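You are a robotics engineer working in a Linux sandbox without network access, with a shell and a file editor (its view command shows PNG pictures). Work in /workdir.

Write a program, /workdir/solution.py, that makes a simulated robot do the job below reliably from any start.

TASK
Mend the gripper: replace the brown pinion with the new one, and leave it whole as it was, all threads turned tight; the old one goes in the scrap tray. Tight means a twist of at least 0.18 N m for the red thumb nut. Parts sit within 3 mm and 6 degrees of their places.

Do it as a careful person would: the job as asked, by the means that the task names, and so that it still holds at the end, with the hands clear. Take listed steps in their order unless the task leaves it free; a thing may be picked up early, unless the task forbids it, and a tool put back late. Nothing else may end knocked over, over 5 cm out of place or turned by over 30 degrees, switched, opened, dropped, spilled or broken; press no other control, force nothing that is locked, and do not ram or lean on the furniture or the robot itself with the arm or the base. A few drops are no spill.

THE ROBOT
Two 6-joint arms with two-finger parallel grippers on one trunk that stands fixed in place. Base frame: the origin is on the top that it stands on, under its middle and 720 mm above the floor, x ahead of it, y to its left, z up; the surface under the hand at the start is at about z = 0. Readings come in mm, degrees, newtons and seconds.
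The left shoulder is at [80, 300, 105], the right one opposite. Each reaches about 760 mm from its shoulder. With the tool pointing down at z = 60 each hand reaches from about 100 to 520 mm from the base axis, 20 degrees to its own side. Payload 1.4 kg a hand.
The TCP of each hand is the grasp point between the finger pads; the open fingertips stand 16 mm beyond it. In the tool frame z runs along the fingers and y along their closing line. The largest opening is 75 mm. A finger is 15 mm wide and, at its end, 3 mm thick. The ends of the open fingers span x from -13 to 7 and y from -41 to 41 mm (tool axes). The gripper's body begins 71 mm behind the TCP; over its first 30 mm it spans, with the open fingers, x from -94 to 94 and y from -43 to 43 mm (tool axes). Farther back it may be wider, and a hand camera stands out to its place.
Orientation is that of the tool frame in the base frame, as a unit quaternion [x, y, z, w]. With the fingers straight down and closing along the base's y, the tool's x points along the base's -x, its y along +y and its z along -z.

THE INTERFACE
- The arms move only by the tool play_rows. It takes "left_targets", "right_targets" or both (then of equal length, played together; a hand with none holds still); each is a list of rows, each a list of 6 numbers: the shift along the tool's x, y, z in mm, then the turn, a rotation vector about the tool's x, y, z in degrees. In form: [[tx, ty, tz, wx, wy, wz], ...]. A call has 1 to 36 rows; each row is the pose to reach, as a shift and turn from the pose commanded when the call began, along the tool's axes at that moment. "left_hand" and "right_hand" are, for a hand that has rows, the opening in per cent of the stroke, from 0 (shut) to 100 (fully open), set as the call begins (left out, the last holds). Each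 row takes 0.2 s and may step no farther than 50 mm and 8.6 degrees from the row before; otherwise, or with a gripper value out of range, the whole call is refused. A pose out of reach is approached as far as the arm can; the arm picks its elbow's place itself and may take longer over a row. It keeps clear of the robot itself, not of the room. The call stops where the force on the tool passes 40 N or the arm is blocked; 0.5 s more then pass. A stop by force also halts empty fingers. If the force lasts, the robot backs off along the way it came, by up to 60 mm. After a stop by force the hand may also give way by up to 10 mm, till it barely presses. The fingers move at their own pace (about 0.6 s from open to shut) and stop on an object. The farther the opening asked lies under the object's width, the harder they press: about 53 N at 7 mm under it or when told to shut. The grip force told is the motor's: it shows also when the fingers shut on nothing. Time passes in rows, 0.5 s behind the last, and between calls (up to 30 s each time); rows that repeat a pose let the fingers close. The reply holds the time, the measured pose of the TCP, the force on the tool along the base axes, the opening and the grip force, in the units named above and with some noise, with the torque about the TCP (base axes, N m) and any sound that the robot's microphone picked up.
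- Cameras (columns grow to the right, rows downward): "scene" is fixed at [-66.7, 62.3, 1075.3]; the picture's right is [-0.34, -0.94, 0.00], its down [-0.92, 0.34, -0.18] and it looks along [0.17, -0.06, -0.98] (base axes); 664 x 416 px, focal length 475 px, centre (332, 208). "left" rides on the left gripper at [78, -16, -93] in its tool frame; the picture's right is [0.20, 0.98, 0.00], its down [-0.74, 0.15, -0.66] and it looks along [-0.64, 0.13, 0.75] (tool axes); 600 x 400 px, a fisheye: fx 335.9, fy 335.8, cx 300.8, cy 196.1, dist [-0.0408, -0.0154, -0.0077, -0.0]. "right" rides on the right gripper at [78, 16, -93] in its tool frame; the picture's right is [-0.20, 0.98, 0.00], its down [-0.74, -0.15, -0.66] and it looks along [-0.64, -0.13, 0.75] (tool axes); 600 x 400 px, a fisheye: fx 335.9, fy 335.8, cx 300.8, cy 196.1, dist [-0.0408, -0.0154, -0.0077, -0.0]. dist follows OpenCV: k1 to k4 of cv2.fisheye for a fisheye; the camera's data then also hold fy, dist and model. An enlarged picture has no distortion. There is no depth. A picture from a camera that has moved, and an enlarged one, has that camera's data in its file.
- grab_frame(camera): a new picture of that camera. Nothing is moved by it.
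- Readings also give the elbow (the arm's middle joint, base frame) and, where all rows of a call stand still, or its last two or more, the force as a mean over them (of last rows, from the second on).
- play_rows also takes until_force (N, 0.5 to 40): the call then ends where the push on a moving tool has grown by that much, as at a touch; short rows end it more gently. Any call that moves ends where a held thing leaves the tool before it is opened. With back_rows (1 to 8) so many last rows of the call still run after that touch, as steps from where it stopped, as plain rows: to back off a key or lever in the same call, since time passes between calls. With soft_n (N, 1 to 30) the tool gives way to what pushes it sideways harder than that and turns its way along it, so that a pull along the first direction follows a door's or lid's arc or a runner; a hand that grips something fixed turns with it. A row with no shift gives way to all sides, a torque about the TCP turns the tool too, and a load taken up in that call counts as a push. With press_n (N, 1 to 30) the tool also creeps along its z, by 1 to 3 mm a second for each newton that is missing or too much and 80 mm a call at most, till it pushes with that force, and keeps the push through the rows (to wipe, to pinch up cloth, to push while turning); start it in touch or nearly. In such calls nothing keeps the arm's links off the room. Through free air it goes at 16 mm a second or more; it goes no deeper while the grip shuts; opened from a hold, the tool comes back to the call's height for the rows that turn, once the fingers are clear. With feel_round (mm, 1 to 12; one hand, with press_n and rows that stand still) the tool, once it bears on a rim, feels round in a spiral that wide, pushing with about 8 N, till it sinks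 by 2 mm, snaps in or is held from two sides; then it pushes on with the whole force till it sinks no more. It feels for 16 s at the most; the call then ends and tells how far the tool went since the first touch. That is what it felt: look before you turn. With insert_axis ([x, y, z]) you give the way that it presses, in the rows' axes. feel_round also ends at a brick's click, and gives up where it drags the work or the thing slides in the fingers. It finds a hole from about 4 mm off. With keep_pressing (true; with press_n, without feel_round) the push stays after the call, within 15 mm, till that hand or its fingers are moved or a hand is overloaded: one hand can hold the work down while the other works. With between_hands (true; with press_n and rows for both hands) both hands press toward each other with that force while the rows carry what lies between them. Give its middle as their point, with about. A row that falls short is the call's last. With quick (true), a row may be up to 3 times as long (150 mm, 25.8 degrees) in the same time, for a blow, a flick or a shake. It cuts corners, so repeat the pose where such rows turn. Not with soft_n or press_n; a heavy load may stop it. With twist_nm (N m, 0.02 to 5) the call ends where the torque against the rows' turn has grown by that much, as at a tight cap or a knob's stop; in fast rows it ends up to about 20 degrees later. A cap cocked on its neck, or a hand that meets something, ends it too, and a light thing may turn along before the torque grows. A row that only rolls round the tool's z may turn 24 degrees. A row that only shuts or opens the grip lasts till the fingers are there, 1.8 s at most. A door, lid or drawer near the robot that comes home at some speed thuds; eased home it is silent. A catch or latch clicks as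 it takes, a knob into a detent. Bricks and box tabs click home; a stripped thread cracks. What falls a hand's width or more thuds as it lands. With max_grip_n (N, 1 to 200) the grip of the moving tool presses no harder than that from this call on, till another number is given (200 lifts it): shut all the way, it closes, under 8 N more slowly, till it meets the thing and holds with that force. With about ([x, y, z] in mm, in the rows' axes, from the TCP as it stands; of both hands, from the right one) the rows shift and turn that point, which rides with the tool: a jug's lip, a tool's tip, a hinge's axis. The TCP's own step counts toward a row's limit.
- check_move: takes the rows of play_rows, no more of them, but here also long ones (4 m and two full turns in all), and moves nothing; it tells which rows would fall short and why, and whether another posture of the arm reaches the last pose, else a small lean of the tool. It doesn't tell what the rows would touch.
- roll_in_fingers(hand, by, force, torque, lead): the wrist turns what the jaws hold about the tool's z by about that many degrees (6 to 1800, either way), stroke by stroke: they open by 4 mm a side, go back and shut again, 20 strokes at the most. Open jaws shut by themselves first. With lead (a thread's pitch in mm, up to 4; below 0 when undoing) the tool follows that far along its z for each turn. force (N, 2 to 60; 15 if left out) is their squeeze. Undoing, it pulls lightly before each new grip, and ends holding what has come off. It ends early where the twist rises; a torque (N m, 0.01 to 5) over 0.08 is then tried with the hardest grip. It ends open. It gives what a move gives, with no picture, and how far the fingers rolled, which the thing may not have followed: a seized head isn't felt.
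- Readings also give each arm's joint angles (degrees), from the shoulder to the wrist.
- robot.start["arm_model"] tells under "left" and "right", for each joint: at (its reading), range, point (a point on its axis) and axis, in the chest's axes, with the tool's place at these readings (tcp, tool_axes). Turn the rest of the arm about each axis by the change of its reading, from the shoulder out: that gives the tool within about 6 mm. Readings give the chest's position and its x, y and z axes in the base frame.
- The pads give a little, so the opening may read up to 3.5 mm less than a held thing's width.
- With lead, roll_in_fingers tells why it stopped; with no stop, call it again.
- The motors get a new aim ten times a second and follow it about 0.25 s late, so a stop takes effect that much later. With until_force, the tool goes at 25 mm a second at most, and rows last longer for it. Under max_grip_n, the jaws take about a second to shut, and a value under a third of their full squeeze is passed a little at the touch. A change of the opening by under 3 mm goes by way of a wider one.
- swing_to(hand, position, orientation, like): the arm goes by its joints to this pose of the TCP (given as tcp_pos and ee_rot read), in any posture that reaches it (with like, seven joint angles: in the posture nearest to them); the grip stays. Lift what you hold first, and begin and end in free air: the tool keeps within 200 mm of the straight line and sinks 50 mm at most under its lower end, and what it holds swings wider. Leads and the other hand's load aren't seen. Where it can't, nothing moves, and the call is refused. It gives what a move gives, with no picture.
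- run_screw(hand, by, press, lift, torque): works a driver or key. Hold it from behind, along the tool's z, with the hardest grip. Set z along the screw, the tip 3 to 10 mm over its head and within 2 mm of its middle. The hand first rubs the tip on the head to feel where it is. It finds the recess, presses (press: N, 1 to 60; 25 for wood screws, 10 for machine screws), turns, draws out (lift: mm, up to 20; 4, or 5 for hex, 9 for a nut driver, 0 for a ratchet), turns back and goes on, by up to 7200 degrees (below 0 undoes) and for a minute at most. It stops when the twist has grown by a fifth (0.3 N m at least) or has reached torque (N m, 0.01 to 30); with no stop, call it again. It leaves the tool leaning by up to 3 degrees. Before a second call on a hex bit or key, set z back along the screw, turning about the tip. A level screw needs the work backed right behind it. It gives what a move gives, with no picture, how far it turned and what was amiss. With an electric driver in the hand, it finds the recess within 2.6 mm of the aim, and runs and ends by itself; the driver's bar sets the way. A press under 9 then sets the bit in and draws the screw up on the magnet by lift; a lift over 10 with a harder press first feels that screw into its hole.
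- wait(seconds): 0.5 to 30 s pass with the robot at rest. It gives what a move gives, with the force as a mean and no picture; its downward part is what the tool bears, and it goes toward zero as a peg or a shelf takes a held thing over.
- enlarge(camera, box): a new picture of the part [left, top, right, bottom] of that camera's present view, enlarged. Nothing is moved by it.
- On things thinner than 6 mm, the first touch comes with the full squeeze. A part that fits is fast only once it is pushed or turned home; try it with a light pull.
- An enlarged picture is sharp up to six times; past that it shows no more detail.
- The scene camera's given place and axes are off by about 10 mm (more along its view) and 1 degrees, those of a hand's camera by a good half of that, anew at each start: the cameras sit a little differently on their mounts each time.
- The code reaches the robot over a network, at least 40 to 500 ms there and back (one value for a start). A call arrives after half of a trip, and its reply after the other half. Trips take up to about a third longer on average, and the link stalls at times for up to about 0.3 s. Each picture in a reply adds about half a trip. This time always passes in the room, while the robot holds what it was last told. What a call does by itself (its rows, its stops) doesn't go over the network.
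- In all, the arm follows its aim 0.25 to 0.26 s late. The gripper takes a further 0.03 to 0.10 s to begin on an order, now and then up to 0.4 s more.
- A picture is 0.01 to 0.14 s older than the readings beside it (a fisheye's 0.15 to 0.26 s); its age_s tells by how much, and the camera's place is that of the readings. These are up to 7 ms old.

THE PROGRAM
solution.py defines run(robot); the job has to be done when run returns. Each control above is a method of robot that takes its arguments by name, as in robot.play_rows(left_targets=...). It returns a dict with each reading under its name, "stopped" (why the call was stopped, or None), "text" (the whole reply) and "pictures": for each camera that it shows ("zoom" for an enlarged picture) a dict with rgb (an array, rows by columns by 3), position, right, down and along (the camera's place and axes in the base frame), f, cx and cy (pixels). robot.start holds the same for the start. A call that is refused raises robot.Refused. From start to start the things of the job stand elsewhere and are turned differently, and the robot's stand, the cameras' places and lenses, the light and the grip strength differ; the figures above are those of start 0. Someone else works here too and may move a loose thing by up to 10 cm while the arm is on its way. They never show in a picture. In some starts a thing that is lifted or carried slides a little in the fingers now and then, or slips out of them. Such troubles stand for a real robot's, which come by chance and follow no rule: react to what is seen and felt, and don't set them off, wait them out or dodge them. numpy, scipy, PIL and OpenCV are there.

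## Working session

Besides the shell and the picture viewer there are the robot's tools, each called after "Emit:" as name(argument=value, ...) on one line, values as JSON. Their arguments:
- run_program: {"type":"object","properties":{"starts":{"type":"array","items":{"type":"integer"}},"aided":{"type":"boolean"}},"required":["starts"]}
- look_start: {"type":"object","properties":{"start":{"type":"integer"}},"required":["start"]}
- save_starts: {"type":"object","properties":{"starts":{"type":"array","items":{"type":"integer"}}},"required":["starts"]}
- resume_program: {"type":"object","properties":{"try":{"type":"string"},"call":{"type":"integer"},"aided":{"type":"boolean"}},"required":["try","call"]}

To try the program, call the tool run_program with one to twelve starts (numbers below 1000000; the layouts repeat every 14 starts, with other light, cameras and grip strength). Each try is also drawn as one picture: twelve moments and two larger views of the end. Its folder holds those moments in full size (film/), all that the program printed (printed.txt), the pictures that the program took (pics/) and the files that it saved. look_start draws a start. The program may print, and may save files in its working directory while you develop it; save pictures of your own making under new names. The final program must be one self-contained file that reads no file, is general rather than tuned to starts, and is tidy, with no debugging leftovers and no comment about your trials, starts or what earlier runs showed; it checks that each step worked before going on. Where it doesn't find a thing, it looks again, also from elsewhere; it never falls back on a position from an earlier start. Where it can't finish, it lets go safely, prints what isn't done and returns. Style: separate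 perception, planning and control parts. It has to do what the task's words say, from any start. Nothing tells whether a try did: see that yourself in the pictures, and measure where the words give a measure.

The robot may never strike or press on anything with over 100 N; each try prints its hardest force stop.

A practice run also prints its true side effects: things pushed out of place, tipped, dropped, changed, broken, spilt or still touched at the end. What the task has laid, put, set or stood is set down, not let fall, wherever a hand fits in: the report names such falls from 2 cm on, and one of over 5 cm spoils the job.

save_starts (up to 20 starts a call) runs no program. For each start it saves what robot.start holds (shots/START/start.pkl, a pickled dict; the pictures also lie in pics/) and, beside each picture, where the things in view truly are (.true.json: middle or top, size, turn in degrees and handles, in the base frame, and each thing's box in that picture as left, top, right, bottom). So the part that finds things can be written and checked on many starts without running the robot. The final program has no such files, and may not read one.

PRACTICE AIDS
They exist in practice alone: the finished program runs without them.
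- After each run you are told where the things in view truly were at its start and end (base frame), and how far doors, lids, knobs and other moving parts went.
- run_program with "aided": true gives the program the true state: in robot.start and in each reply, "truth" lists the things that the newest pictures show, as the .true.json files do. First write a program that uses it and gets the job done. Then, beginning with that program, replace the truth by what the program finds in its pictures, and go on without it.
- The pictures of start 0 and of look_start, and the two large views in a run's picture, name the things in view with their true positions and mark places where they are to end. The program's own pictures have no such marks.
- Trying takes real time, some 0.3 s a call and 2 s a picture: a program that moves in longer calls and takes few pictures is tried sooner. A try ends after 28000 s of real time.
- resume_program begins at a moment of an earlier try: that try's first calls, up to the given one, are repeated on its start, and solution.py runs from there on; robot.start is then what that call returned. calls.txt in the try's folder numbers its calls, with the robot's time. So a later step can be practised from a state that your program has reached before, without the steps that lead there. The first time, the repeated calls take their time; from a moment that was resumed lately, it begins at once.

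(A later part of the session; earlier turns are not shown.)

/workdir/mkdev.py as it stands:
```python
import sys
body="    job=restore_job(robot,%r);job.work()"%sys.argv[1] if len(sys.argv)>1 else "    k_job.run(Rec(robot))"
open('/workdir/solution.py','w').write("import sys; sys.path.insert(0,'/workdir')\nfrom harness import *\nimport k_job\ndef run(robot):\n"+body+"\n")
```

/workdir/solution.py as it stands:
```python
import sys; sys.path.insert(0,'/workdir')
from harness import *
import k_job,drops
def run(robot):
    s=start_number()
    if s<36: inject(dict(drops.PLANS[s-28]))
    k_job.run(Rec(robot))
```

```bash
cd /workdir && cat src/h_looking.py; sed -n 1,200p src/i_handling.py
```

```text
from g_planning import *  # DEV
from harness import trace  # DEV


# =============================================================================
# Control: looking with the hand's camera
# =============================================================================

class Eye:
    """Takes the pictures and keeps the site up to date with what they show."""

    GOOD, SURE = 0.52, 0.68     # scores: the least of a shape that is truly there, and one that no wrong fit gets
    HIGH_UP, OTHER_WAY = (-30.0, 100, 84, 62, 90), (-20.0, 95, 80, 118, -90)     # all joints but the first

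    def __init__(self, arm, site):
        self.arm, self.site = arm, site

    def whole(self):
        arm = self.arm
        return Sight(arm.snap(), arm.calibration, arm.joints, arm.play, arm.opening)

    def sweep(self, stance=HIGH_UP, bearings=(0, 35, -35, -70, -105, -140)):
        """Look down on the bench from high up, all round the arm's foot."""
        arm, sights = self.arm, []
        for bearing in bearings:
            arm.swing(np.array([bearing, *stance], float))
            sights.append(self.whole())
            trace(self, sights[-1].view, 'sweep', sight=sights[-1])  # DEV
        return sights

    def screen(self, without=None):
        """All that may hide a thing, in the camera's frame."""
        arm, held = self.arm, self.site.held
        shape = hand_shape(arm.opening)
        if held not in (None, without):
            shape = shape + held.shape.placed(held.in_hand)
        shape = shape.placed(arm.tool)
        for other in self.site.standing(without):
            if np.linalg.norm(other.corners.mean(0)[:2] - arm.tool[:2, 3]) < 160:
                shape = shape + other
        return shape.placed(inverse(arm.camera))

    def check_fingers(self, opening):
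        """Learn where the camera sits on the hand; False if the fingers don't show clearly."""
        arm = self.arm
        arm.grip(opening)
        arm.pause()
        fingers = finger_shape(arm.opening)
        view = arm.snap(apply(arm.tool, fingers.corners[fingers.corners[:, 2] > -30] * (1, 1.2, 1) + (8, 0, 0)))
        placed = inverse(arm.calibration.mount())
        fit = max((fit_shape(view, fingers, placed @ flat(x, y, z), spread=(9, 9, 9, 0.7, 0.7, 0.7),
                             reaches=(30, 20, 14, 10, 7, 5, 3, 2, 2))
                   for x in (-8, 0, 8) for y in (-8, 0, 8) for z in (-6, 6)), key=lambda fit: fit.score)
        trace(self, view, 'fingers', [(fingers, fit)])  # DEV
        if fit.score > 0.75:
            arm.calibration.learn_fingers(fit)
        return fit.score > 0.75

    def traces(self, part, view):
        arm = self.arm
        return Traces(self.site, part, view, arm.camera, hand_shape(arm.opening).placed(inverse(arm.calibration.mount())))

    def fit_anyhow(self, part, screen):
        """Fit a loose part that may have tumbled, in the last picture; None if it leaves no trace there."""
        site, traces, to_camera = self.site, self.traces(part, self.view), inverse(self.arm.camera)
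        camera, (x, y, z) = self.arm.camera[:3, 3], apply(part.pose, part.kind.middle)
        behind = camera + (camera[2] - part.kind.middle[2]) / max(camera[2] - z, 30) * ((x, y, z) - camera)
        place, guesses = traces.place(flat(*behind), 60), []
        if place is not None:
            middle, drop = apply(to_camera @ place, (0, 0, part.kind.middle[2])), camera[2] - part.kind.middle[2]
            for ground in (0, 20, 45, 65) if distance(place, site.body.pose) < 140 else (0, 15):
                guesses += traces.guesses(middle * (1 - ground / drop))
        if distance(part.pose, site.body.pose) < 50 + abs(part.seat[0, 3]):
            guesses += [placed for height in np.arange(0, part.kind.catches[0] + 8, 6) for placed in search_shape(
                self.view, part.shape, to_camera @ site.body.pose @ flat(z=height) @ part.seat, screen, 15, (-10, 0, 10), 2)]
        return traces.fit(guesses, screen) if guesses else None

    def close_look(self, thing, span=14.0, again=False):
        """Measure a thing that is about where it is thought to be; False if it isn't there."""
        arm, site, kind, shape = self.arm, self.site, thing.kind, self.site.shape_of(thing)
        corners = apply(thing.pose, shape.corners)
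        self.view = view = arm.snap(np.vstack([corners + (x, y, 0) for x, y in circle(span, count=4)]))
        screen = self.screen(thing)
        turns = (0, 15, 30) if kind is NUT else (-10, -5, 0, 5, 10)
        fit = identify(view, kind, shape, inverse(arm.camera) @ thing.pose, screen, span, turns, (8, 8, 5, 2, 2, 8))
        trace(self, view, 'close ' + thing.name, [(shape, fit)], thing.pose)  # DEV
        if thing.seat is None:
            merit = fit.score * min(fit.count / 30, 1)
        else:
            merit = merit_of(view, kind, fit, screen)
            other = self.fit_anyhow(thing, screen) if merit < self.SURE else None
            if other is not None and merit_of(view, kind, other, screen) > max(merit, self.GOOD + 0.02) + 0.03:
                fit, merit = other, merit_of(view, kind, other, screen)
                trace(self, view, 'anyhow ' + thing.name, [(shape, fit)], thing.pose)  # DEV
        note('   merit %.2f colour %.2f' % (merit, colour_share(view, kind, fit.placed, screen)))  # DEV
        if merit < self.GOOD:
            return False
        thing.pose = kind.nearest(self.grounded(thing, fit, screen, again), thing.pose)
        if thing is site.body and site.home is None:
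            site.home = thing.pose
        return True

    def grounded(self, thing, fit, screen, again):
        """The pose of a fitted thing, made surer by what it rests on; one that stands level also tells the arm's errors."""
        arm, site, shape = self.arm, self.site, self.site.shape_of(thing)
        seen, level = arm.camera @ fit.placed, None
        floor = TRAY_FLOOR if thing.seat is not None and site.in_tray(seen[:3, 3]) else 0
        if tilt_of(seen) < 10 and (floor or thing is site.tray):
            level = flat(z=floor) @ levelled(seen)
        elif thing is site.body or (tilt_of(seen) < 10 and seen[2, 3] < 22):
            level = arm.calibration.learn_thing(arm.joints, arm.play, fit, 1 if thing is site.body else 5, again)
        if level is not None:
            spread = (5, 5, 1, 0.3, 0.3, 5)
            return arm.camera @ fit_shape(self.view, shape, fit.placed, screen, spread, inverse(arm.camera) @ level, (2, 2)).placed
        gap, sight = apply(seen, shape.corners)[:, 2].min() - floor, seen[:3, 3] - arm.camera[:3, 3]
        return pose(-sight * gap / sight[2]) @ seen if gap < 5 else seen

    def measure_fitted(self, part):
        """Measure, in the last picture, how a part sits in the gripper; False if it isn't there."""
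        body = inverse(self.arm.camera) @ self.site.body.pose
        screen = self.screen(part)
        if part.kind is NUT:
            for slack in (0.15, 0.7):
                fit = max((fit_shape(self.view, part.shape, body @ part.seat @ flat(0, 0, rise, turn), screen,
                                     (slack, slack, 2, 2 * slack, 2 * slack, 15), reaches=(5, 3.5, 2.5, 2))
                           for rise in np.arange(0, 8, 1.2) for turn in (0, 15, 30)), key=lambda fit: fit.score)
                if fit.score > self.GOOD + 0.1:
                    break
        else:
            fit = locate_shape(self.view, part.shape, body @ part.fitted, screen, 3, (0,), (2, 2, 3, 2, 2, 8))
            off = six(inverse(body @ part.seat) @ fit.placed)
            if abs(off[2]) < 1.8 and np.abs(off[3:5]).max() < 3.5:     # it is down, which tells its depth better than the picture
                fit = fit_shape(self.view, part.shape, fit.placed, screen, (3, 3, 0.15, 0.4, 0.4, 8),
                                body @ part.seat @ flat(*off[:2], 0, off[5]), (2, 2))
        trace(self, self.view, 'fitted ' + part.name, [(part.shape, fit)], self.site.body.pose @ part.seat)  # DEV
        if fit.score < self.GOOD:
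            return False
        part.fitted = inverse(body) @ fit.placed
        return True

    def measure_held(self, part, fresh=True):
        """Measure how a part sits in the fingers; False if it doesn't show there."""
        arm = self.arm
        if fresh:
            self.view = arm.snap(apply(arm.tool @ part.in_hand, part.shape.corners * 1.2))
        mount = arm.calibration.mount()
        screen = hand_shape(arm.opening + 1).placed(inverse(mount))
        turns = (-15, 0, 15) if part.kind is NUT else (-5, 0, 5)
        fit = locate_shape(self.view, part.shape, inverse(mount) @ part.in_hand, screen, 5, turns, (3, 3, 3, 3, 3, 6))
        trace(self, self.view, 'held ' + part.name, [(part.shape, fit)], arm.tool @ part.in_hand)  # DEV
        if fit.score < self.GOOD + 0.05:    # it may have slid or swung
            guesses = [inverse(mount) @ pose((0, 0, PAD + sunk), (0, swung, 0)) @ flat(z=-PAD) @ part.in_hand
                       for sunk in (0, 4) for swung in (0, 10, -10, 22, -22)]
            fits = [locate_shape(self.view, part.shape, guess, screen, 5, turns, (3, 3, 3, 3, 3, 6)) for guess in guesses]
            traces = self.traces(part, self.view)
            fits.append(traces.fit(traces.guesses(apply(guesses[0], part.kind.middle)), screen))
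            fit = max([fit] + [other for other in fits if self.between_pads(part, mount @ other.placed)],
                      key=lambda other: other.score * min(other.count / 40, 1))
            trace(self, self.view, 'slid ' + part.name, [(part.shape, fit)], arm.tool @ part.in_hand)  # DEV
        if fit.score >= self.GOOD:
            part.in_hand = part.kind.nearest(mount @ fit.placed, part.in_hand)
        return fit.score >= self.GOOD

    def between_pads(self, part, in_hand):
        """Whether a part in this pose would be held by both fingertips."""
        points = apply(in_hand, part.kind.filling)
        return all((np.linalg.norm(points - (0, side * self.arm.opening / 2, PAD - 3), axis=1) < 11).any() for side in (1, -1))

    def track_body(self, without=None, fresh=True):
        """Bring the gripper's pose up to date from what shows of it; False if that isn't where it was."""
        arm, body, shape = self.arm, self.site.body, self.site.assembly(without)
        if fresh:
            points = apply(body.pose, shape.corners[shape.corners[:, 2] > 20])
            held = self.site.held
            self.view = arm.snap(np.vstack([points, apply(arm.tool @ held.in_hand, held.shape.corners)]) if held else points)
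        screen = self.screen(body)
        if without is not None and without.fitted is not None:
            screen = screen + without.shape.placed(inverse(arm.camera) @ body.pose @ without.fitted)
        for span, turns, least in ((4, (-2, 0, 2), self.GOOD - 0.07), (16, range(-15, 16, 3), self.GOOD)):
            fit = locate_shape(self.view, shape, inverse(arm.camera) @ body.pose, screen, span, turns, (2, 2, 1, 0.4, 0.4, 2))
            trace(self, self.view, 'track', [(shape, fit)], body.pose)  # DEV
            if fit.score >= least and fit.count >= 40:
                body.pose = arm.camera @ fit.placed
                return True
        return False
from h_looking import *  # DEV


# =============================================================================
# Control: picking, placing and fitting
# =============================================================================

class Handler:
    """What one hand can do with the parts."""

    HOVER = 35.0
    RESTING = np.array([-75.0, -15, 78, 84, 62, 90])
    NUDGES = ((0, 0), (0, 0), (0.8, 0), (-0.8, 0), (0, 0.8), (0, -0.8))

    def __init__(self, arm, site):
        self.arm, self.site = arm, site
        self.eye, self.planner = Eye(arm, site), Planner(arm, site)
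        self.sights = []
        self.calibrated = False

    def survey(self):
        """Lift the hand from where it starts and look over its side of the bench."""
        arm = self.arm
        x, y, z = arm.tool[:3, 3] - 70 * arm.chain.outward(arm.tool[:3, 3])
        arm.move(hand_at(x, y, z + 12, heading_of(arm.tool)))
        self.sights = self.eye.sweep()

    def calibrate(self, thing):
        """Learn the errors of arm and camera from the fingers, and from a thing seen from several sides."""
        arm, eye = self.arm, self.eye
        views, misses, fingers_known = [(0, 170), (0, 125), (-55, 130), (55, 130)], 0, False
        again = False
        while views:
            joints = self.planner.viewpoint(thing, *views[0])
            if joints is not None:
                self.travel(joints)
                if not fingers_known and eye.check_fingers(arm.FULL_OPENING):
                    fingers_known = True
                    eye.check_fingers(26)
                    arm.grip(arm.FULL_OPENING)
                again = eye.close_look(thing, 14 if again else 30, again)
                if not again and misses < 4:
                    misses += 1
                    self.search(thing)
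                    continue
                self.calibrated |= again and fingers_known
            views.pop(0)
        note('cal', arm.calibration.state, 'friction', arm.friction)  # DEV
        if not self.calibrated:
            raise Setback(f"the {thing.name} and the fingers don't show clearly")

    def travel(self, goal, opening=None):
        """Go over all obstacles to these joint readings."""
        if goal is None:
            raise Setback("a pose was out of reach")
        for stop in self.planner.route(goal, max(self.arm.opening, opening or 0)):
            self.arm.swing(stop, opening=opening)
            opening = None

    def rise(self, height, step=8.0):
        """Go straight up to this height, as far as the wrist allows without leaning."""
        tool = self.arm.tool
        for lift in np.arange(height - tool[2, 3], 0, -5):
            if self.chain_allows(pose((0, 0, lift)) @ tool):
                return self.arm.move(pose((0, 0, lift)) @ tool, step, free=False)

    def chain_allows(self, tool, margin=2.5):
        return self.arm.chain.within_limits(self.arm.joints_for(tool, self.arm.joints), margin)

    def lift_clear(self, tool, height, radius=np.inf):
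        """Go to a tool pose at another height, or as high in any pose."""
        joints = self.planner.raised(tool, height, radius)
        if joints is not None and self.planner.passable(self.planner.route(joints, self.arm.opening)):
            self.travel(joints)
        else:
            self.arm.swing(self.planner.shrugged(height))

    def go_aloft(self):
        """Leave for the height from which the bench is surveyed."""
        x, y, z = self.arm.tool[:3, 3]
        if z < 220:
            self.lift_clear(hand_at(x, y, 0, self.arm.chain.bearing((x, y))), 230, 190)

    def retire(self):
        """Get the arm out of the other one's way."""
        if np.abs(self.arm.joints - self.RESTING).max() > 5:
            self.go_aloft()
            self.arm.swing(np.array([self.arm.joints[0], *self.eye.HIGH_UP]))
            self.arm.swing(np.array([self.RESTING[0], *self.eye.HIGH_UP]))
            self.arm.swing(self.RESTING)

    def look_down_on(self, thing, turn=0, height=150):
        """Go to where the camera has a thing's place before it, if the arm can."""
        joints = self.planner.viewpoint(thing, turn, height + thing.pose[2, 3])
        if joints is not None:
            self.travel(joints, None if self.site.held else 65)
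        return joints is not None

    def outlooks(self, thing):
        """Yields sights: from here, then from over a thing's last place, then from all round."""
        eye = self.eye
        yield [eye.whole()]
        for turn, height in ((0, 190), (70, 170), (-70, 170)):
            if thing.pose is not None and self.look_down_on(thing, turn, height):
                yield [eye.whole()]
        for stance, bearings in ((eye.HIGH_UP, (35, 0, -35, -70, -105, -140)), (eye.OTHER_WAY, (-70, -35, 0, 35, 70, 95))):
            self.go_aloft()
            sights = eye.sweep(stance, bearings)
            self.site.map_bench(sights, 0 if self.calibrated else self.site.DOUBT)
            yield sights

    def search(self, thing):
        """Find a thing that isn't where it was: standing, or, if it is a part, lying anyhow."""
        site, last, checked = self.site, thing.pose, []
        for sights in self.outlooks(thing):
            found = site.spot(thing, sights)
            if found is not None and (thing.seat is None or last is None):
                thing.pose = found
                site.home = None if thing is site.body else site.home
                return
            places = [found]
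            if thing.seat is not None and last is not None:
                places += [Traces(site, thing, sight.view, sight.camera, sight.screen).place(last, 260) for sight in sights]
            for place in places:
                if place is not None and sum(distance(place, other) < 25 for other in checked) < 2:
                    thing.pose = place
                    if self.look_down_on(thing, 60 * (len(checked) % 2)):
                        if self.eye.close_look(thing, 30):
                            return
                    elif place is found and site.spot(thing, sights, self.eye.SURE - 0.05) is not None:
                        return
                    thing.pose = last
                    checked.append(place)
        raise Setback(f"the {thing.name} is nowhere to be seen")

    def approach(self, thing, plan):
        """Hover over the tool pose that plan() gives on a thing with an opening, and see the thing from there."""
        for _ in range(5):
            grip, opening = plan()
            before = thing.pose
            self.travel(self.planner.hover(thing.pose @ grip, self.HOVER), opening)
            if not self.eye.close_look(thing):
                self.search(thing)
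            elif distance(before, thing.pose) < 10 and angle_between(before, thing.pose) < 24:
                return
        raise Setback(f"the {thing.name} can't be pinned down")

    def choose_grip(self, part):
        """Settle the grip with which the hand takes a part out of the gripper, or puts it in."""
        body, opening = self.site.body, part.kind.opening
        options = [(0.2 * rank * (part.kind is JAW), body.pose @ part.seat @ grip, opening, grip)
                   for rank, grip in enumerate(part.kind.grips)]
        grip = self.planner.choose(options, self.HOVER, body)
        if grip is None:
            raise Setback(f"the {part.name}'s seat is out of reach")
        part.grip = grip
        return grip

    def approach_seat(self, part):
        """Hover over a part in the gripper, ready to grip it."""
        self.approach(self.site.body, lambda: (part.seat @ self.choose_grip(part), part.kind.opening))

    def close_on(self, part, tool, width):
        """From the hover, grip a part where it has that width."""
        arm, before, near = self.arm, self.arm.opening, tool @ flat(z=-15)
        arm.move(near, 10)
        if arm.gap_to(near) > 10:
            raise Setback(f"something is in the way to the {part.name}")
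        arm.settle(near, across=0.9, height=2, turn=0.8, tries=3)
        arm.move(tool, 4, free=False)
        if arm.gap_to(tool) > 4:    # the fingertips may have met the ground
            tool = pose((0, 0, 2)) @ tool
            arm.move(near, 5, free=False)
            arm.move(tool, 4, free=False)
            if arm.gap_to(tool) > 5:
                raise Setback(f"the fingers don't get round the {part.name}")
        arm.settle(tool, across=1.6, height=0.9, turn=1.5, tries=2)
        note('   close_on', difference(tool, arm.tool))  # DEV
        if not arm.shut_on(width):
            missed = arm.opening
            arm.grip(before)
            raise Setback(f"the fingers shut to {missed:.0f} mm on the {part.name}")

    def take(self, part):
        """The part now goes with the hand."""
        part.in_hand = inverse(self.arm.tool) @ self.site.pose_of(part)
        part.pose, part.fitted, part.width = None, None, self.arm.opening

    def check_held(self, part):
        if abs(self.arm.opening - part.width) > 5 or not self.eye.measure_held(part):
            raise Setback(f"the {part.name} doesn't sit right in the fingers")

    def holds_well(self, part):
        """Whether the part sits in the fingers so that it can go into the gripper."""
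        for grip in (part.grip, *part.kind.grips):
            for turn in part.kind.turns:
                in_hand = part.in_hand @ flat(yaw=turn)
                if (angle_between(in_hand, inverse(grip)) < 11 and np.linalg.norm(six(in_hand @ grip)[:3]) < 7
                        and self.planner.reachable(self.site.body.pose @ part.seat @ grip, self.HOVER, part.kind.opening)):
                    part.in_hand = in_hand
```

```bash
cd /workdir && sed -n 200,460p src/i_handling.py
```

```text
                    part.in_hand = in_hand
                    return True
        return False

    def pull_out(self, part):
        """Lift a part out of the gripper."""
        site, arm = self.site, self.arm
        self.approach_seat(part)
        if not self.eye.measure_fitted(part):
            part.fitted = part.seat
        self.close_on(part, site.pose_of(part) @ part.grip, part.kind.width)
        self.take(part)
        start = arm.tool
        for lift in np.arange(5, part.kind.catches[0] + 9, 5):
            arm.move(pose((0, 0, lift)) @ start, 2.5, free=False)
        self.check_held(part)

    def pick_up(self, part, wanted=None):
        """Lift a loose part: by the wanted grip if it stands free for that, else by any."""
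        kind, choice = part.kind, None

        def plan():
            nonlocal choice
            choice = None
            if wanted is not None and part not in self.site.strays():
                near, grips = self.planner.neighbours(part), [flat(yaw=turn) @ wanted for turn in kind.turns]
                options = [(0, part.pose @ grip, kind.opening, (grip, kind.width, kind.opening))
                           for grip in grips if self.planner.keeps_off(near, part.pose @ grip, kind.opening)]
                choice = self.planner.choose(options, self.HOVER, part, 20)
            if choice is None:
                spare = min(kind.spare, 11)
                options = [(cost, part.pose @ grip, width + spare, (grip, width, width + spare))
                           for cost, grip, width in self.planner.grips_for(part, spare)]
                choice = self.planner.choose(options, self.HOVER, part)
            if choice is None:
                raise OutOfReach(f"the {part.name} is out of reach")
            note('   pick', part.name, 'tilt %.0f lean %.0f slant %.0f width %.0f' % (tilt_of(part.pose), tilt_of(part.pose @ choice[0] @ DOWN), tilt_of(choice[0] @ DOWN), choice[1]), choice[0][:3, 3])  # DEV
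            return choice[0], choice[2]

        self.approach(part, plan)
        self.close_on(part, part.pose @ choice[0], choice[1])
        self.take(part)
        self.arm.move(pose((0, 0, 8)) @ self.arm.tool @ flat(z=-12), 6, free=False)
        self.check_held(part)

    def shift_body(self, plan):
        """Slide the whole gripper by its cover to the pose that plan() gives, if any."""
        arm, body, cover = self.arm, self.site.body, self.site.cover
        self.approach_seat(cover)
        place = plan()
        if place is not None:
            self.close_on(cover, body.pose @ cover.seat @ cover.grip, cover.kind.width)
            start = arm.tool
            arm.move(levelled(place) @ inverse(levelled(body.pose)) @ start, 3, free=False)
            body.pose = levelled(arm.tool @ inverse(start) @ body.pose)
            self.let_go(cover, 12)

    def touch_down(self, tool):
        """From the hover, lower what is held till it bears; False if it meets something too early."""
        arm = self.arm
        doubt = min(3 * arm.calibration.height_doubt(arm.joints), 15)
        slack = 2.4 * max(arm.chain.radius(tool[:3, 3]) / 280, 1)     # by which the hand may trail in free air
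        arm.move(pose((0, 0, 10 + doubt)) @ tool, 6)
        if arm.gap_to(pose((0, 0, 10 + doubt)) @ tool) > 10:
            return False
        arm.settle(pose((0, 0, 10 + doubt)) @ tool, across=3, height=2, turn=0.7, tries=2)
        for height in np.arange(3 + doubt, -14 - doubt, -2):
            arm.move(pose((0, 0, height)) @ tool, 2, free=False)
            bearing = arm.tool[2, 3] - tool[2, 3]
            if bearing - height > slack * (1 if bearing < 2.5 else 1.8):
                note('   touch at %.1f doubt %.1f' % (bearing, doubt), arm.force)  # DEV
                return bearing < 5 + doubt
        return False

    def let_go(self, part, margin):
        """Open the fingers by a margin and back off; the caller says where the part now is."""
        arm = self.arm
        arm.grip(min(arm.opening + margin, arm.FULL_OPENING))
        part.in_hand = None
        start = arm.tool
        for gap in (7, 18):
            if self.chain_allows(start @ flat(z=-gap), 1.3):
                arm.move(start @ flat(z=-gap), 4)
        hover = self.planner.hover(start, self.HOVER)
        arm.swing(self.planner.shrugged(start[2, 3] + self.HOVER) if hover is None else hover)

    def put_down(self, part, shared=False):
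        """Stand the held part on a free spot of the bench; with shared, on one that both hands reach."""
        refused = []
        while len(refused) < 3:
            place = self.planner.parking(part, refused, shared)
            self.travel(self.planner.hover(place @ self.planner.stance(part) @ inverse(part.in_hand), 22))
            self.check_held(part)
            tool = place @ self.planner.stance(part) @ inverse(part.in_hand)
            if self.touch_down(tool):
                part.pose = self.arm.tool @ part.in_hand
                part.pose[2, 3] -= apply(part.pose, part.shape.corners)[:, 2].min()
                self.let_go(part, 14)
                if not self.eye.close_look(part):
                    self.search(part)
                return
            refused.append(place)
            self.rise(tool[2, 3] + 40)
        raise Setback(f"the {part.name} finds no footing")

    def scrap(self, part):
        """Lay the held part in the tray."""
        tray, grip = self.site.tray, None

        def plan():
            nonlocal grip
            grips = [(0.3 * abs(lean) + 0.2 * abs(shift), flat(shift, 0, TRAY_FLOOR + 17) @ hand_at(0, 0, 0, yaw, lean))
                     for lean in (0, 10, -10, 20, 30) for shift in (0, 20, -20) for yaw in range(0, 360, 30)]
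            grip = self.planner.choose([(cost, tray.pose @ other, 44, other) for cost, other in grips], self.HOVER + 15, tray)
            if grip is None:
                raise OutOfReach("the tray is out of reach")
            return pose((0, 0, 15)) @ grip, None

        self.approach(tray, plan)
        self.check_held(part)
        tool = tray.pose @ grip
        tool[2, 3] += TRAY_FLOOR - apply(tool @ part.in_hand, part.shape.corners)[:, 2].min()
        if not self.touch_down(tool):
            raise Setback("the tray's floor isn't where it should be")
        part.pose = flat(z=TRAY_FLOOR) @ levelled(self.arm.tool @ part.in_hand)
        self.let_go(part, 8)
        self.rise(70)
        if not (self.eye.close_look(part) and self.site.in_tray(part.pose[:3, 3], -12)):
            raise Setback(f"the {part.name} doesn't show in the tray")

    def watch(self, part):
        """One picture of both the gripper and the part that is to go in."""
        if not self.eye.track_body():
            raise Setback("the gripper isn't where it was")
        if not self.eye.measure_held(part, fresh=False):
            raise Setback(f"the {part.name} doesn't sit right in the fingers")

    def sink(self, tool):
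        """Go down to the pose; whether the hand got there."""
        self.arm.move(tool, 1.2, free=False)
        note('   sink', difference(tool, self.arm.tool), self.arm.force, tstr(self.arm.robot.truth, ('gripper body', 'new pinion', 'yellow jaw', 'slotted cover', 'red thumb nut')))  # DEV
        return self.arm.tool[2, 3] - tool[2, 3]

    def over_seat(self, part, seat, height, nudge=(0, 0)):
        """The tool's pose that has the held part at a height over a seat in the gripper."""
        return self.site.body.pose @ flat(*nudge, height) @ seat @ inverse(part.in_hand)

    def feel_stud(self, nut, seat, foot):
        """Set the held nut on its stud with the rim round its hole; the height of its foot there."""
        arm, catch = self.arm, nut.kind.catches[0]
        arm.shut_on(nut.width, 60)
        arm.move(self.over_seat(nut, seat, catch + 5), 3)
        self.watch(nut)
        aside = 5.3 * (inverse(self.site.body.pose) @ arm.tool)[:2, 1]
        arm.settle(self.over_seat(nut, seat, catch + 4, aside), foot, across=0.7, height=1, turn=0.8, tries=4)
        for height in np.arange(catch + 1, catch - 8, -1.3):
            if self.sink(self.over_seat(nut, seat, height, aside)) > 2.8:
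                return apply(arm.tool, foot)[2]
        raise Setback("the stud can't be felt")

    def correct_depth(self, part, seat, height):
        """One picture tells depth poorly: shift the held part along the line of sight to a height known by touch."""
        tool = self.arm.tool
        error = height - (inverse(self.site.body.pose @ seat) @ tool @ part.in_hand)[2, 3]
        sight = part.in_hand[:3, 3] - self.arm.calibration.mount()[:3, 3]
        part.in_hand = pose(sight * np.clip(error, -3, 3) / (tool[2, :3] @ sight)) @ part.in_hand
        note('   depth error %.2f' % error)  # DEV

    def pass_catch(self, part, seat, catch):
        """Line the held part up over something that it may catch on, and lower it past."""
        arm, foot, depth = self.arm, part.in_hand[:3, 3], min(catch + 2, 4.5)
        felt = self.feel_stud(part, seat, foot) if part.kind is NUT else None
        for nudge in self.NUDGES:
            if felt is None:
                arm.move(self.over_seat(part, seat, catch + 2), 3, free=catch == part.kind.catches[0])
            else:
                arm.move(pose((0, 0, felt + 2.5 - apply(arm.tool, foot)[2])) @ arm.tool, 1.5, free=False)
            self.watch(part)
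            if felt is not None:
                self.correct_depth(part, seat, catch + apply(arm.tool, foot)[2] - felt)
            arm.settle(self.over_seat(part, seat, catch + 1.5, nudge), part.in_hand[:3, 3],
                       across=0.35, height=0.8, turn=0.45, tries=6)
            note('   settled', difference(self.over_seat(part, seat, catch + 1.5, nudge), arm.tool, part.in_hand[:3, 3]))  # DEV
            sunk = depth - self.sink(self.over_seat(part, seat, catch - depth, nudge))
            note('   sunk %.2f' % sunk, 'felt %.2f' % (felt - apply(arm.tool, foot)[2]) if felt else '')  # DEV
            if sunk > 1.75 if felt is None else apply(arm.tool, foot)[2] < felt - 1.25:
                return
            felt = apply(arm.tool, foot)[2] if felt is None else felt
        raise Setback(f"the {part.name} doesn't go in")

    def lower_into(self, part, seat):
        """Carry the held part over its seat, look at the gripper past it, and bring it down."""
        arm, body, catches = self.arm, self.site.body, part.kind.catches
        aside = pose((0, -62 * np.sign(CAMERA_MOUNT[arm.side][1, 3]) * (part.kind is COVER), 0))
        clear = max(catches[0] + 18, self.site.assembly().corners[:, 2].max() + 8 - seat[2, 3])
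        self.approach(body, lambda: (inverse(body.pose) @ self.over_seat(part, seat, clear - self.HOVER) @ aside, None))
        self.check_held(part)
        arm.move(self.over_seat(part, seat, catches[0] + 12))
        for catch in catches:
            self.pass_catch(part, seat, catch)
        for height in (*np.arange(catches[-1] - 7, 0, -4), -2):
            if self.sink(self.over_seat(part, seat, height)) > (6 if height > 0 else 3.8):
                raise Setback(f"the {part.name} sticks on its way down")

    def fit_in(self, part):
        """Put the held part in the gripper, let go and see that it sits right."""
        site, seat = self.site, part.seat
        if part.kind is JAW:
            seat = seat @ flat(np.clip(-0.26 * wrap(yaw_of(site.new.fitted), 30), -0.5, 1))
        self.lower_into(part, seat)
        part.fitted = seat
        self.let_go(part, 7)
        if not (self.eye.track_body(part) and self.eye.measure_fitted(part)):
            raise Setback(f"the {part.name} doesn't show in its seat")
        if not self.sits_right(part):
            raise Setback(f"the {part.name} sits askew")

    @staticmethod
    def sits_right(part):
        off = six(inverse(part.seat) @ part.fitted)
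        return np.linalg.norm(off[:2]) < 2.6 and abs(off[2]) < 3 and np.abs(off[3:]).max() < 5

    def get_clear(self):
        """After a setback: let go of what isn't being carried, and back off."""
        arm, held = self.arm, self.site.held
        if held:
            arm.shut_on(held.width)
            if abs(arm.opening - held.width) > 5:
                held.pose, held.in_hand, held = levelled(arm.tool @ held.in_hand), None, None
        if not held and arm.squeeze > 5:
            arm.grip(min(arm.opening + 10, arm.FULL_OPENING))
        start = arm.tool
        if start[2, 3] < 120:
            self.rise(start[2, 3] + 12, 3)
            self.lift_clear(start, max(start[2, 3] + 25, 125 if not held else 0))

    def find_again(self, part):
        """Find out where a part that isn't held has got to: into its seat, or anywhere else in any pose."""
        site, eye, body = self.site, self.eye, self.site.body
        last, was_in = site.pose_of(part), part.fitted is not None
        if distance(last, body.pose) < 130:
            part.pose, part.fitted = None, part.seat if was_in else None
            self.look_down_on(body, 0, 170)
            if not eye.close_look(body, 25):
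                part.fitted = None if was_in else part.seat
                if not eye.close_look(body, 25):
                    found = site.spot(body, [eye.whole()])
                    body.pose = body.pose if found is None else found
            if was_in or distance(last, body.pose @ part.seat) < 15:
                last = body.pose @ part.seat
        part.pose, part.fitted = last, None
        self.look_down_on(part, 0, 125)
        if not eye.close_look(part, 35):
            self.search(part)
        off = six(part.kind.nearest(inverse(body.pose @ part.seat) @ part.pose, np.eye(4)))
        note('   found', part.name, part.pose[:3, 3], 'tilt %.0f' % tilt_of(part.pose), 'off seat', off, tstr(self.arm.robot.truth, None))  # DEV
        if np.linalg.norm(off[:2]) < 6 and -5 < off[2] < (10 if part.kind is NUT else 4) and np.abs(off[3:5]).max() < 8:
            part.pose, part.fitted = None, part.seat @ unsix(off)
```

```bash
cd /workdir && cat src/j_screwing.py src/k_job.py
```

```text
from i_handling import *  # DEV


# =============================================================================
# Control: the thumb nuts
# =============================================================================

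class Screwer:
    """Turns a nut by strokes of the whole hand round the nut's axis."""

    THREAD = 6.0        # the nut is free this high over its seat; it rises by 1 mm a turn
    LOWEST = 92.4       # height of the tool at which the fingertips clear the jaws
    OPENING = 38.0
    LIGHT, FIRM = 3.0, 27.0     # N on the nut: to keep it on its thread, and the gripper from turning along
    SLANT = 0.3         # of the firm push, so that it aims between the gripper's feet
    TIGHT = 0.31        # N m as read, of which up to 0.1 is the joints' friction

    def __init__(self, handler, nut):
        self.handler, self.nut = handler, nut
        self.arm, self.eye, self.site = handler.arm, handler.eye, handler.site
        self.low = self.high = None     # the headings between which the hand can turn
        self.rise = 0.0                 # of the nut over its seat
        self.offset = np.eye(4)         # of the hand from the nut's axis, while it holds the nut off centre

    @property
    def axis(self):
        return (self.site.body.pose @ self.nut.seat)[:3, 3]

    @property
    def heading(self):
        bearing = self.arm.chain.bearing(self.axis)
        return bearing + wrap(heading_of(self.arm.tool) - bearing)

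    @property
    def push(self):
        return self.FIRM * (self.site.body.pose[:3, :3] @ (-self.SLANT * np.sign(self.nut.seat[0, 3]), 0, -1))

    def tool_at(self, heading, lift=0.0):
        x, y, z = self.axis
        z += max(self.LOWEST - COVER_TOP, NUT.grips[0][2, 3] + self.rise)
        return hand_at(x, y, z + lift, heading) @ self.offset

    def set_rise(self, rise):
        self.rise = float(np.clip(rise, 0, self.THREAD))
        self.nut.fitted = flat(z=self.rise) @ self.nut.seat

    def measure(self):
        """See where the gripper stands, and how high the nut over its seat."""
        if not (self.eye.track_body(self.nut) and self.eye.measure_fitted(self.nut)):
            raise Setback("the nut doesn't show on its stud")
        return self.nut.fitted[2, 3] - COVER_TOP

    def find_sweep(self):
        self.low, self.high = self.handler.planner.sweep_of(self.axis, self.LOWEST, self.push)
        note('   sweep', self.low, self.high, 'bearing %.0f' % self.arm.chain.bearing(self.axis))  # DEV
        if self.high - self.low < NUT.period:
            raise Setback("the hand has no room to turn the nut")

    def surround(self):
        """Bring the open fingers down round the nut."""
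        self.handler.approach_seat(self.nut)
        self.set_rise(self.measure())
        self.find_sweep()
        self.arm.move(self.tool_at(self.heading, 12), 10)
        self.arm.move(self.tool_at(self.heading), 4)

    def arc(self, angle, step, lift=0.0):
        """Joint readings for a turn of the hand round the nut."""
        path, start = [self.arm.joints], self.heading
        count = int(abs(angle) / step) + 1
        for share in np.arange(1, count + 1) / count:
            path.append(self.arm.joints_for(self.tool_at(start + angle * share, lift * share), path[-1]))
            if path[-1] is None:
                raise Setback("a pose was out of reach")
        return path[1:]

    def take_hold(self, heading, force=30, look=False):
        """Open, go round to a heading and grip the nut again."""
        arm = self.arm
        if arm.opening < self.OPENING - 3:
            arm.grip(self.OPENING)
        self.offset = np.eye(4)
        if look:
            self.eye.track_body(self.nut)
        arm.follow(self.arc(heading - self.heading, 14), quick=True)
        note('   hold', difference(self.tool_at(self.heading), arm.tool))  # DEV
        arm.settle(self.tool_at(self.heading), across=1.0, height=1.2, turn=1.0, tries=2)
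        if not arm.shut_on(NUT.width, force):
            raise Setback("the fingers missed the nut")

    def stroke(self, angle):
        """Turn the held nut anticlockwise by an angle."""
        arm = self.arm
        path = self.arc(angle, 12, np.clip(self.rise + angle / 360, 0, self.THREAD) - self.rise)
        aims = [aim + arm.lean_on(joints, np.array([0, 0, -self.LIGHT])) for joints, aim in zip(path, arm.leads(path))]
        arm.play_aims(aims + aims[-1:], free=False, quick=True)
        self.set_rise(self.rise + angle / 360)
        note('   stroke %.0f rise %.2f' % (angle, self.rise), difference(self.tool_at(self.heading), arm.tool), 'w %.1f tw %.2f' % (arm.opening, arm.twist), 't', arm.reply['time'], tstr(arm.robot.truth))  # DEV

    def run(self, turns):
        """Turn the nut anticlockwise, in strokes of whole lobes, and keep hold of it."""
        lobes, most = round(abs(turns) * 360 / NUT.period), int((self.high - self.low) / NUT.period)
        count = int(np.ceil(lobes / most))
        for number in range(count):
            angle = np.sign(turns) * NUT.period * ((lobes + number) // count)
            self.take_hold((self.low + self.high - angle) / 2, look=number % 3 == 2)
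            self.stroke(angle)

    def press_round(self, steps):
        """Turn the held nut in steps while pressing the gripper onto the bench over its feet; yields each twist."""
        arm = self.arm
        start, joints, turned = arm.tool, arm.joints, 0.0
        for number, step in enumerate(steps):
            turned, last = turned + step, joints
            joints = arm.joints_for(pose(start[:3, 3]) @ flat(yaw=turned) @ pose(-start[:3, 3]) @ start, last)
            if joints is None:
                raise Setback("a pose was out of reach")
            lead = arm.friction * np.clip((joints - last) / 0.1, -1, 1)
            press = arm.lean_on(joints, self.push)
            if number == 0:
                arm.play_aims([last + press * share for share in (0.25, 0.5, 0.75, 1)], free=False)
            arm.play_aims([joints + lead + press] * 2, free=False)
            note('   press %.0f twist %.2f j6 lead %.2f' % (turned, arm.twist, arm.aim[5] - arm.joints[5]), arm.force, arm.reply[arm.side + '_ft_torque'], difference(start, arm.tool)[:5], tstr(arm.robot.truth))  # DEV
            yield arm.twist

    def ease_off(self):
        arm = self.arm
        arm.play_aims([arm.aim + (arm.joints - arm.aim) * share for share in (0.3, 0.6, 0.85, 1)], free=False)

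    # ---- off

    def unscrew(self):
        """Run the nut off its stud and lift it."""
        self.surround()
        if self.rise < 3.5:
            self.set_rise(0)
            self.take_hold(max(self.low, self.heading - 20), 60)
            list(self.press_round([15, 15, 15]))
            self.ease_off()
            self.set_rise(45 / 360)
        self.run(self.THREAD - self.rise + 0.2)
        for _ in range(8):
            if self.comes_off():
                return
            self.run(0.6)
        raise Setback("the nut doesn't come off")

    def comes_off(self):
        """Lift the nut a little, and further only if the gripper stays behind."""
        arm, nut, body = self.arm, self.nut, self.site.body
        start, before = arm.tool, body.pose
        self.handler.take(nut)
        for lift in (4, 6, 8):
            if arm.tool[2, 3] - start[2, 3] < 3:
                arm.move(pose((0, 0, lift)) @ start, 1.5, free=False)
        lifted = arm.tool[2, 3] - start[2, 3]
        stays = self.eye.track_body() and self.axis[2] - (before @ nut.seat)[2, 3] < 1.5
        note('   lifted %.1f' % lifted, stays, tstr(arm.robot.truth))  # DEV
        if not stays or lifted < 2.5:
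            arm.move(start, 1.5, free=False)
            body.pose, nut.in_hand = before, None
            self.set_rise(self.THREAD)
            return False
        arm.move(pose((0, 0, 14)) @ start, 4)
        self.handler.check_held(nut)
        return True

    # ---- on

    def start(self):
        """Set the held nut on its stud and screw it on."""
        nut = self.nut
        turn = yaw_of(inverse(nut.seat) @ self.handler.choose_grip(nut) @ nut.in_hand)
        self.handler.lower_into(nut, flat(z=self.THREAD) @ nut.seat @ flat(yaw=turn))
        nut.in_hand = None
        self.set_rise(self.THREAD)
        self.find_sweep()
        self.offset = inverse(self.tool_at(self.heading)) @ self.arm.tool
        self.stroke(self.low - self.heading)
        self.screw_down(0.8)

    def resume(self):
        """Go on with a nut that is on its stud, at a height that is only seen."""
        self.surround()
        self.screw_down(2.5)

    def screw_down(self, sure):
        """Run the nut down to where it is sure to be free still, and turn it tight; if it won't seat, take it off."""
        if self.rise > sure + 0.2:
            self.run(sure - self.rise)
        tight = self.tighten()
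        self.arm.grip(self.OPENING + 4)
        self.handler.rise(self.LOWEST + 25, 5)
        self.handler.approach_seat(self.nut)
        self.nut.done = tight and self.measure() < 2.5
        if not self.nut.done:
            self.unscrew()

    def tighten(self):
        """Turn on step by step till the twist is reached, or stays high for long; whether that came about."""
        spare = max(self.high - self.low - 170, 0)
        first, last = self.high - 0.3 * spare, self.low + 0.7 * spare
        for _ in range(int(1700 / (first - last)) + 1):
            self.take_hold(first, 60, look=True)
            twists = [0.0] * 8

            def steps():
                while self.heading > last + 5:
                    yield -3.5 if max(twists[-2:]) > 0.13 or len(twists) < 10 else -12

            for twist in self.press_round(steps()):
                twists.append(twist)
                if (np.mean(twists[-3:]) >= self.TIGHT or min(twists[-2:]) > self.TIGHT + 0.02
                        or min(twists[-8:]) > 0.2):
                    self.ease_off()
                    self.set_rise(0)
                    return True
            self.ease_off()
            self.set_rise(self.rise - (first - last) / 360)
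        return False
from j_screwing import *  # DEV
from harness import checkpoint  # DEV


# =============================================================================
# The job
# =============================================================================

class Job:
    PATIENCE = 6    # setbacks that one step may have

    def __init__(self, robot):
        self.robot, self.site = robot, Site()
        self.handlers = {}
        self.main = self.handler = None     # the hand that does the work, and the one that is out now
        self.scrapper = None                # the hand that reaches the tray

    # ---- getting ready

    def hand(self, side):
        """One side's handler; the first time, it surveys its side of the bench."""
        if side not in self.handlers:
            self.handlers[side] = Handler(Arm(self.robot, side), self.site)
            self.handlers[side].survey()
            self.site.map_bench(self.handlers[side].sights, self.site.DOUBT if self.main else 0)
        return self.handlers[side]

    def remap(self):
        self.site.bare[:] = False
        self.site.map_bench(self.main.sights)
        self.site.find_leaflet()
        for handler in self.handlers.values():
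            self.site.map_bench(handler.sights, self.site.DOUBT)

    def other_side(self):
        return "left" if self.handler.arm.side == "right" else "right"

    def turn_to(self, side, thing=None):
        """Go on with the hand of that side; if it is to work, it learns its errors on the thing first."""
        if self.handler is not None and self.handler.arm.side != side:
            self.handler.retire()
        self.handler = self.hand(side)
        if thing is not None and not self.handler.calibrated:
            self.handler.calibrate(thing)

    def locate(self, thing):
        """Find a thing in the surveys of one side or both, or else by a search."""
        site = self.site
        thing.pose = site.spot(thing, self.handler.sights)
        if thing.pose is None:
            side = self.handler.arm.side
            if self.other_side() not in self.handlers:
                self.turn_to(self.other_side())
                self.turn_to(side)
            thing.pose = site.spot(thing, self.handlers[self.other_side()].sights)
        if thing.pose is None:
            self.handler.search(thing)

    def prepare(self, body):
        """Find the things, choose the hand and learn its errors."""
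        site = self.site
        if self.main is None:
            self.turn_to("right")
            self.locate(body)
            if body.pose[1, 3] > 0:
                self.turn_to("left")
                found = site.spot(body, self.handler.sights)
                body.pose = body.pose if found is None else found
            self.main = self.scrapper = self.handler
            self.remap()
        self.turn_to(self.main.arm.side, body)
        site.home = body.pose
        self.remap()
        for thing in (site.tray, site.new):
            self.locate(thing)
        self.remap()

    def make_room(self, body):
        """Shift the whole gripper a little if the hand couldn't turn round its nuts."""
        if self.main.planner.better_place() is not None:
            self.main.shift_body(self.main.planner.better_place)
        body.done = True

    # ---- the parts

    def fetch(self, part, wanted=None):
        """Pick a loose part up: with the hand that is out, else with the other one."""
        try:
            self.handler.pick_up(part, wanted)
        except OutOfReach:
            self.turn_to(self.other_side(), part)
            self.handler.pick_up(part)

    def park(self, part):
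        self.handler.put_down(part, shared=self.handler is not self.main)

    def remove(self, part):
        site = self.site
        if part.fitted is not None:
            self.turn_to(self.main.arm.side)
            if part.kind is NUT:
                Screwer(self.main, part).unscrew()
            else:
                self.main.pull_out(part)
        if part is not site.old:
            return self.park(part)
        if part.in_hand is None and not site.in_tray(part.pose[:3, 3], -12):
            self.turn_to(self.scrapper.arm.side, part)
            self.fetch(part)
        if part.in_hand is not None:
            try:
                self.handler.scrap(part)
            except OutOfReach:
                self.handler.put_down(part, shared=True)
                self.turn_to(self.other_side(), part)
                self.scrapper = self.handler
                return
        part.done = True

    def replace(self, part):
        main = self.main
        if part.in_hand is None:
            self.turn_to(main.arm.side)
        if part.pose is not None:
            self.fetch(part, main.choose_grip(part))
        elif part.fitted is not None and part.kind is NUT:
            return Screwer(main, part).resume()
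        elif part.fitted is not None and not main.sits_right(part):
            main.pull_out(part)
        if part.in_hand is not None:
            if self.handler is not main or not main.holds_well(part):
                return self.park(part)
            if part.kind is NUT:
                return Screwer(main, part).start()
            main.fit_in(part)
        part.done = True

    def put_back(self, body):
        """Slide the gripper back to where it stood."""
        self.turn_to(self.main.arm.side)
        self.main.shift_body(lambda: self.site.home)
        self.site.home = None

    # ---- the order of work

    def steps_left(self):
        """What is still to do, in order: a description, a function and the thing to call it with."""
        site, steps = self.site, []
        if site.tray.pose is None or (site.new.pose is None and not site.body.done):
            steps.append(("find the gripper, the new pinion and the tray", self.prepare, site.body))
        if not site.body.done:
            steps.append(("make room round the gripper", self.make_room, site.body))
        if not site.old.done:
            steps += [(f"take out the {part.name}", self.remove, part) for part in (*site.nuts, site.cover, *site.jaws)
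                      if part.pose is None]
            steps.append((f"take the {site.old.name} to the tray", self.remove, site.old))
        steps += [(f"put in the {part.name}", self.replace, part)
                  for part in (site.new, *site.jaws[::-1], site.cover, *site.nuts[::-1]) if not part.done]
        strays = [part for part in site.strays() if part is not site.old or not site.in_tray(part.pose[:3, 3], -12)]
        if site.held is None:
            steps[:0] = [(f"pick up the {part.name}, which lies astray", self.fetch, part) for part in strays]
        elif steps[0][2] is not site.held:
            steps.insert(0, (f"put down the {site.held.name}", self.park, site.held))
        if not steps and site.home is not None:
            if distance(site.home, site.body.pose) > 35 or abs(yaw_of(inverse(site.home) @ site.body.pose)) > 20:
                steps.append(("slide the gripper back to its place", self.put_back, site.body))
        return steps

    def recover(self, thing):
        """Get the hand clear after a setback, and see again where the part in work is."""
        if self.handler is not None:
            self.handler.get_clear()
        if thing is not self.site.body and thing.in_hand is None:
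            if not self.handler.calibrated:
                self.turn_to(self.main.arm.side)
            self.handler.find_again(thing)

    def work(self):
        """Do step after step; a step that fails, or leads nowhere, is tried again a few times."""
        tries, troubled, last_trouble = {}, None, "it led nowhere"
        while steps := self.steps_left():
            description, action, thing = troubled or steps[0]
            checkpoint(self, description)  # DEV
            tries[thing, action] = tries.get((thing, action), 0) + 1
            if tries[thing, action] > 2 * self.PATIENCE:
                raise Setback(f"could not {description}: {last_trouble}")
            try:
                if troubled:
                    self.recover(thing)
                    troubled = None
                else:
                    action(thing)
            except (Setback, self.robot.Refused, np.linalg.LinAlgError) as trouble:
                note('!! setback', description, '|', trouble, '|', tstr(self.robot.truth, None))  # DEV
                troubled, last_trouble = (description, action, thing), trouble

    def wind_up(self):
        """Put down what is still held, and take the hand out of the way."""
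        handler = self.handler
        for attempt in (handler.get_clear, lambda: self.site.held and handler.put_down(self.site.held), handler.go_aloft):
            try:
                attempt()
            except (Setback, self.robot.Refused):
                pass


def run(robot):
    job = Job(robot)
    try:
        job.work()
        print("The gripper is mended, and the brown pinion is in the scrap tray.")
    except Exception as trouble:
        import traceback; note(traceback.format_exc())  # DEV
        print(f"Stopped: {trouble}.")
        print("Not done:", "; ".join(description for description, _, _ in job.steps_left()))
    if job.handler is not None:
        job.wind_up()
```

```bash
cd /workdir && cat > build.py <<'EOF'
"""Concatenate src/*.py into one self-contained file."""
import glob,re,sys
out=[]
for f in sorted(glob.glob('/workdir/src/[a-k]_*.py')):
    lines=[l.rstrip() for l in open(f) if not l.rstrip().endswith('# DEV')]
    out.append('\n'.join(lines).strip('\n'))
text='\n\n\n'.join(out)+'\n'
open(sys.argv[1] if len(sys.argv)>1 else '/workdir/solution.py','w').write(text)
print(len(text.split('\n')),'lines;',sum(len(l)>120 for l in text.split('\n')),'over 120')
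EOF
python build.py /tmp/built.py && python -c "
import importlib.util
s=importlib.util.spec_from_file_location('b','/tmp/built.py');m=importlib.util.module_from_spec(s);s.loader.exec_module(m);print('ok')"; python -m pyflakes --version; python -m pycodestyle --version; grep -n "note\|trace(\|checkpoint" /tmp/built.py | head; rm -rf /tmp/src_027; cp -r src /tmp/src_027; python mkdev.py; cat solution.py; cat ev.sh; cat drops.py; ls runs | tail -5
```

```text
2732 lines; 33 over 120
ok
import sys; sys.path.insert(0,'/workdir')
from harness import *
import k_job
def run(robot):
    k_job.run(Rec(robot))
#!/bin/bash
# ev.sh PREFIX : events of a batch
for d in runs/$1*; do echo "--- ${d#runs/}"; grep -h '!!\|DROP\|Traceback' $d/log.txt | cut -d'|' -f1,2 | sed 's/(the readings.*//; s/!! setback//' | cut -c1-130 | uniq -c | sed 's/^ *//'; done
N,C,J,O,P='thumb nut','cover','jaw','brown pinion','new pinion'
PLANS=[
 {(N,'out'):(.9,0,0,30),(J,'out'):(.9,5,0,35),(P,'in'):(1,0,0,0)},
 {(C,'out'):(.3,0,0,0),(O,'out'):(.15,0,0,20),(N,'in'):(.5,0,25,0)},
 {(J,'out'):(.8,10,30,0),(C,'in'):(.9,0,0,0),(N,'in'):(1,0,0,0)},
 {(N,'out'):(.1,0,0,0),(J,'in'):(1,0,0,0),(C,'in'):(.5,0,0,15)},
 {(C,'out'):(.05,0,0,0),(J,'out'):(.2,0,0,0),(P,'in'):(.5,10,35,0)},
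 {(N,'out'):(.6,10,0,-20),(O,'out'):(.6,0,30,0),(J,'in'):(.3,10,0,-30)},
 {(J,'out'):(.6,20,20,20),(P,'in'):(.9,0,0,20),(N,'in'):(.2,20,0,40)},
 {(C,'out'):(.7,10,20,0),(J,'in'):(.5,15,-35,0),(N,'in'):(.85,0,0,10)},
]
026_start35
026_start36
026_start37
026_start38
026_start39
python3.13: No module named pyflakes
python3.13: No module named pycodestyle
```

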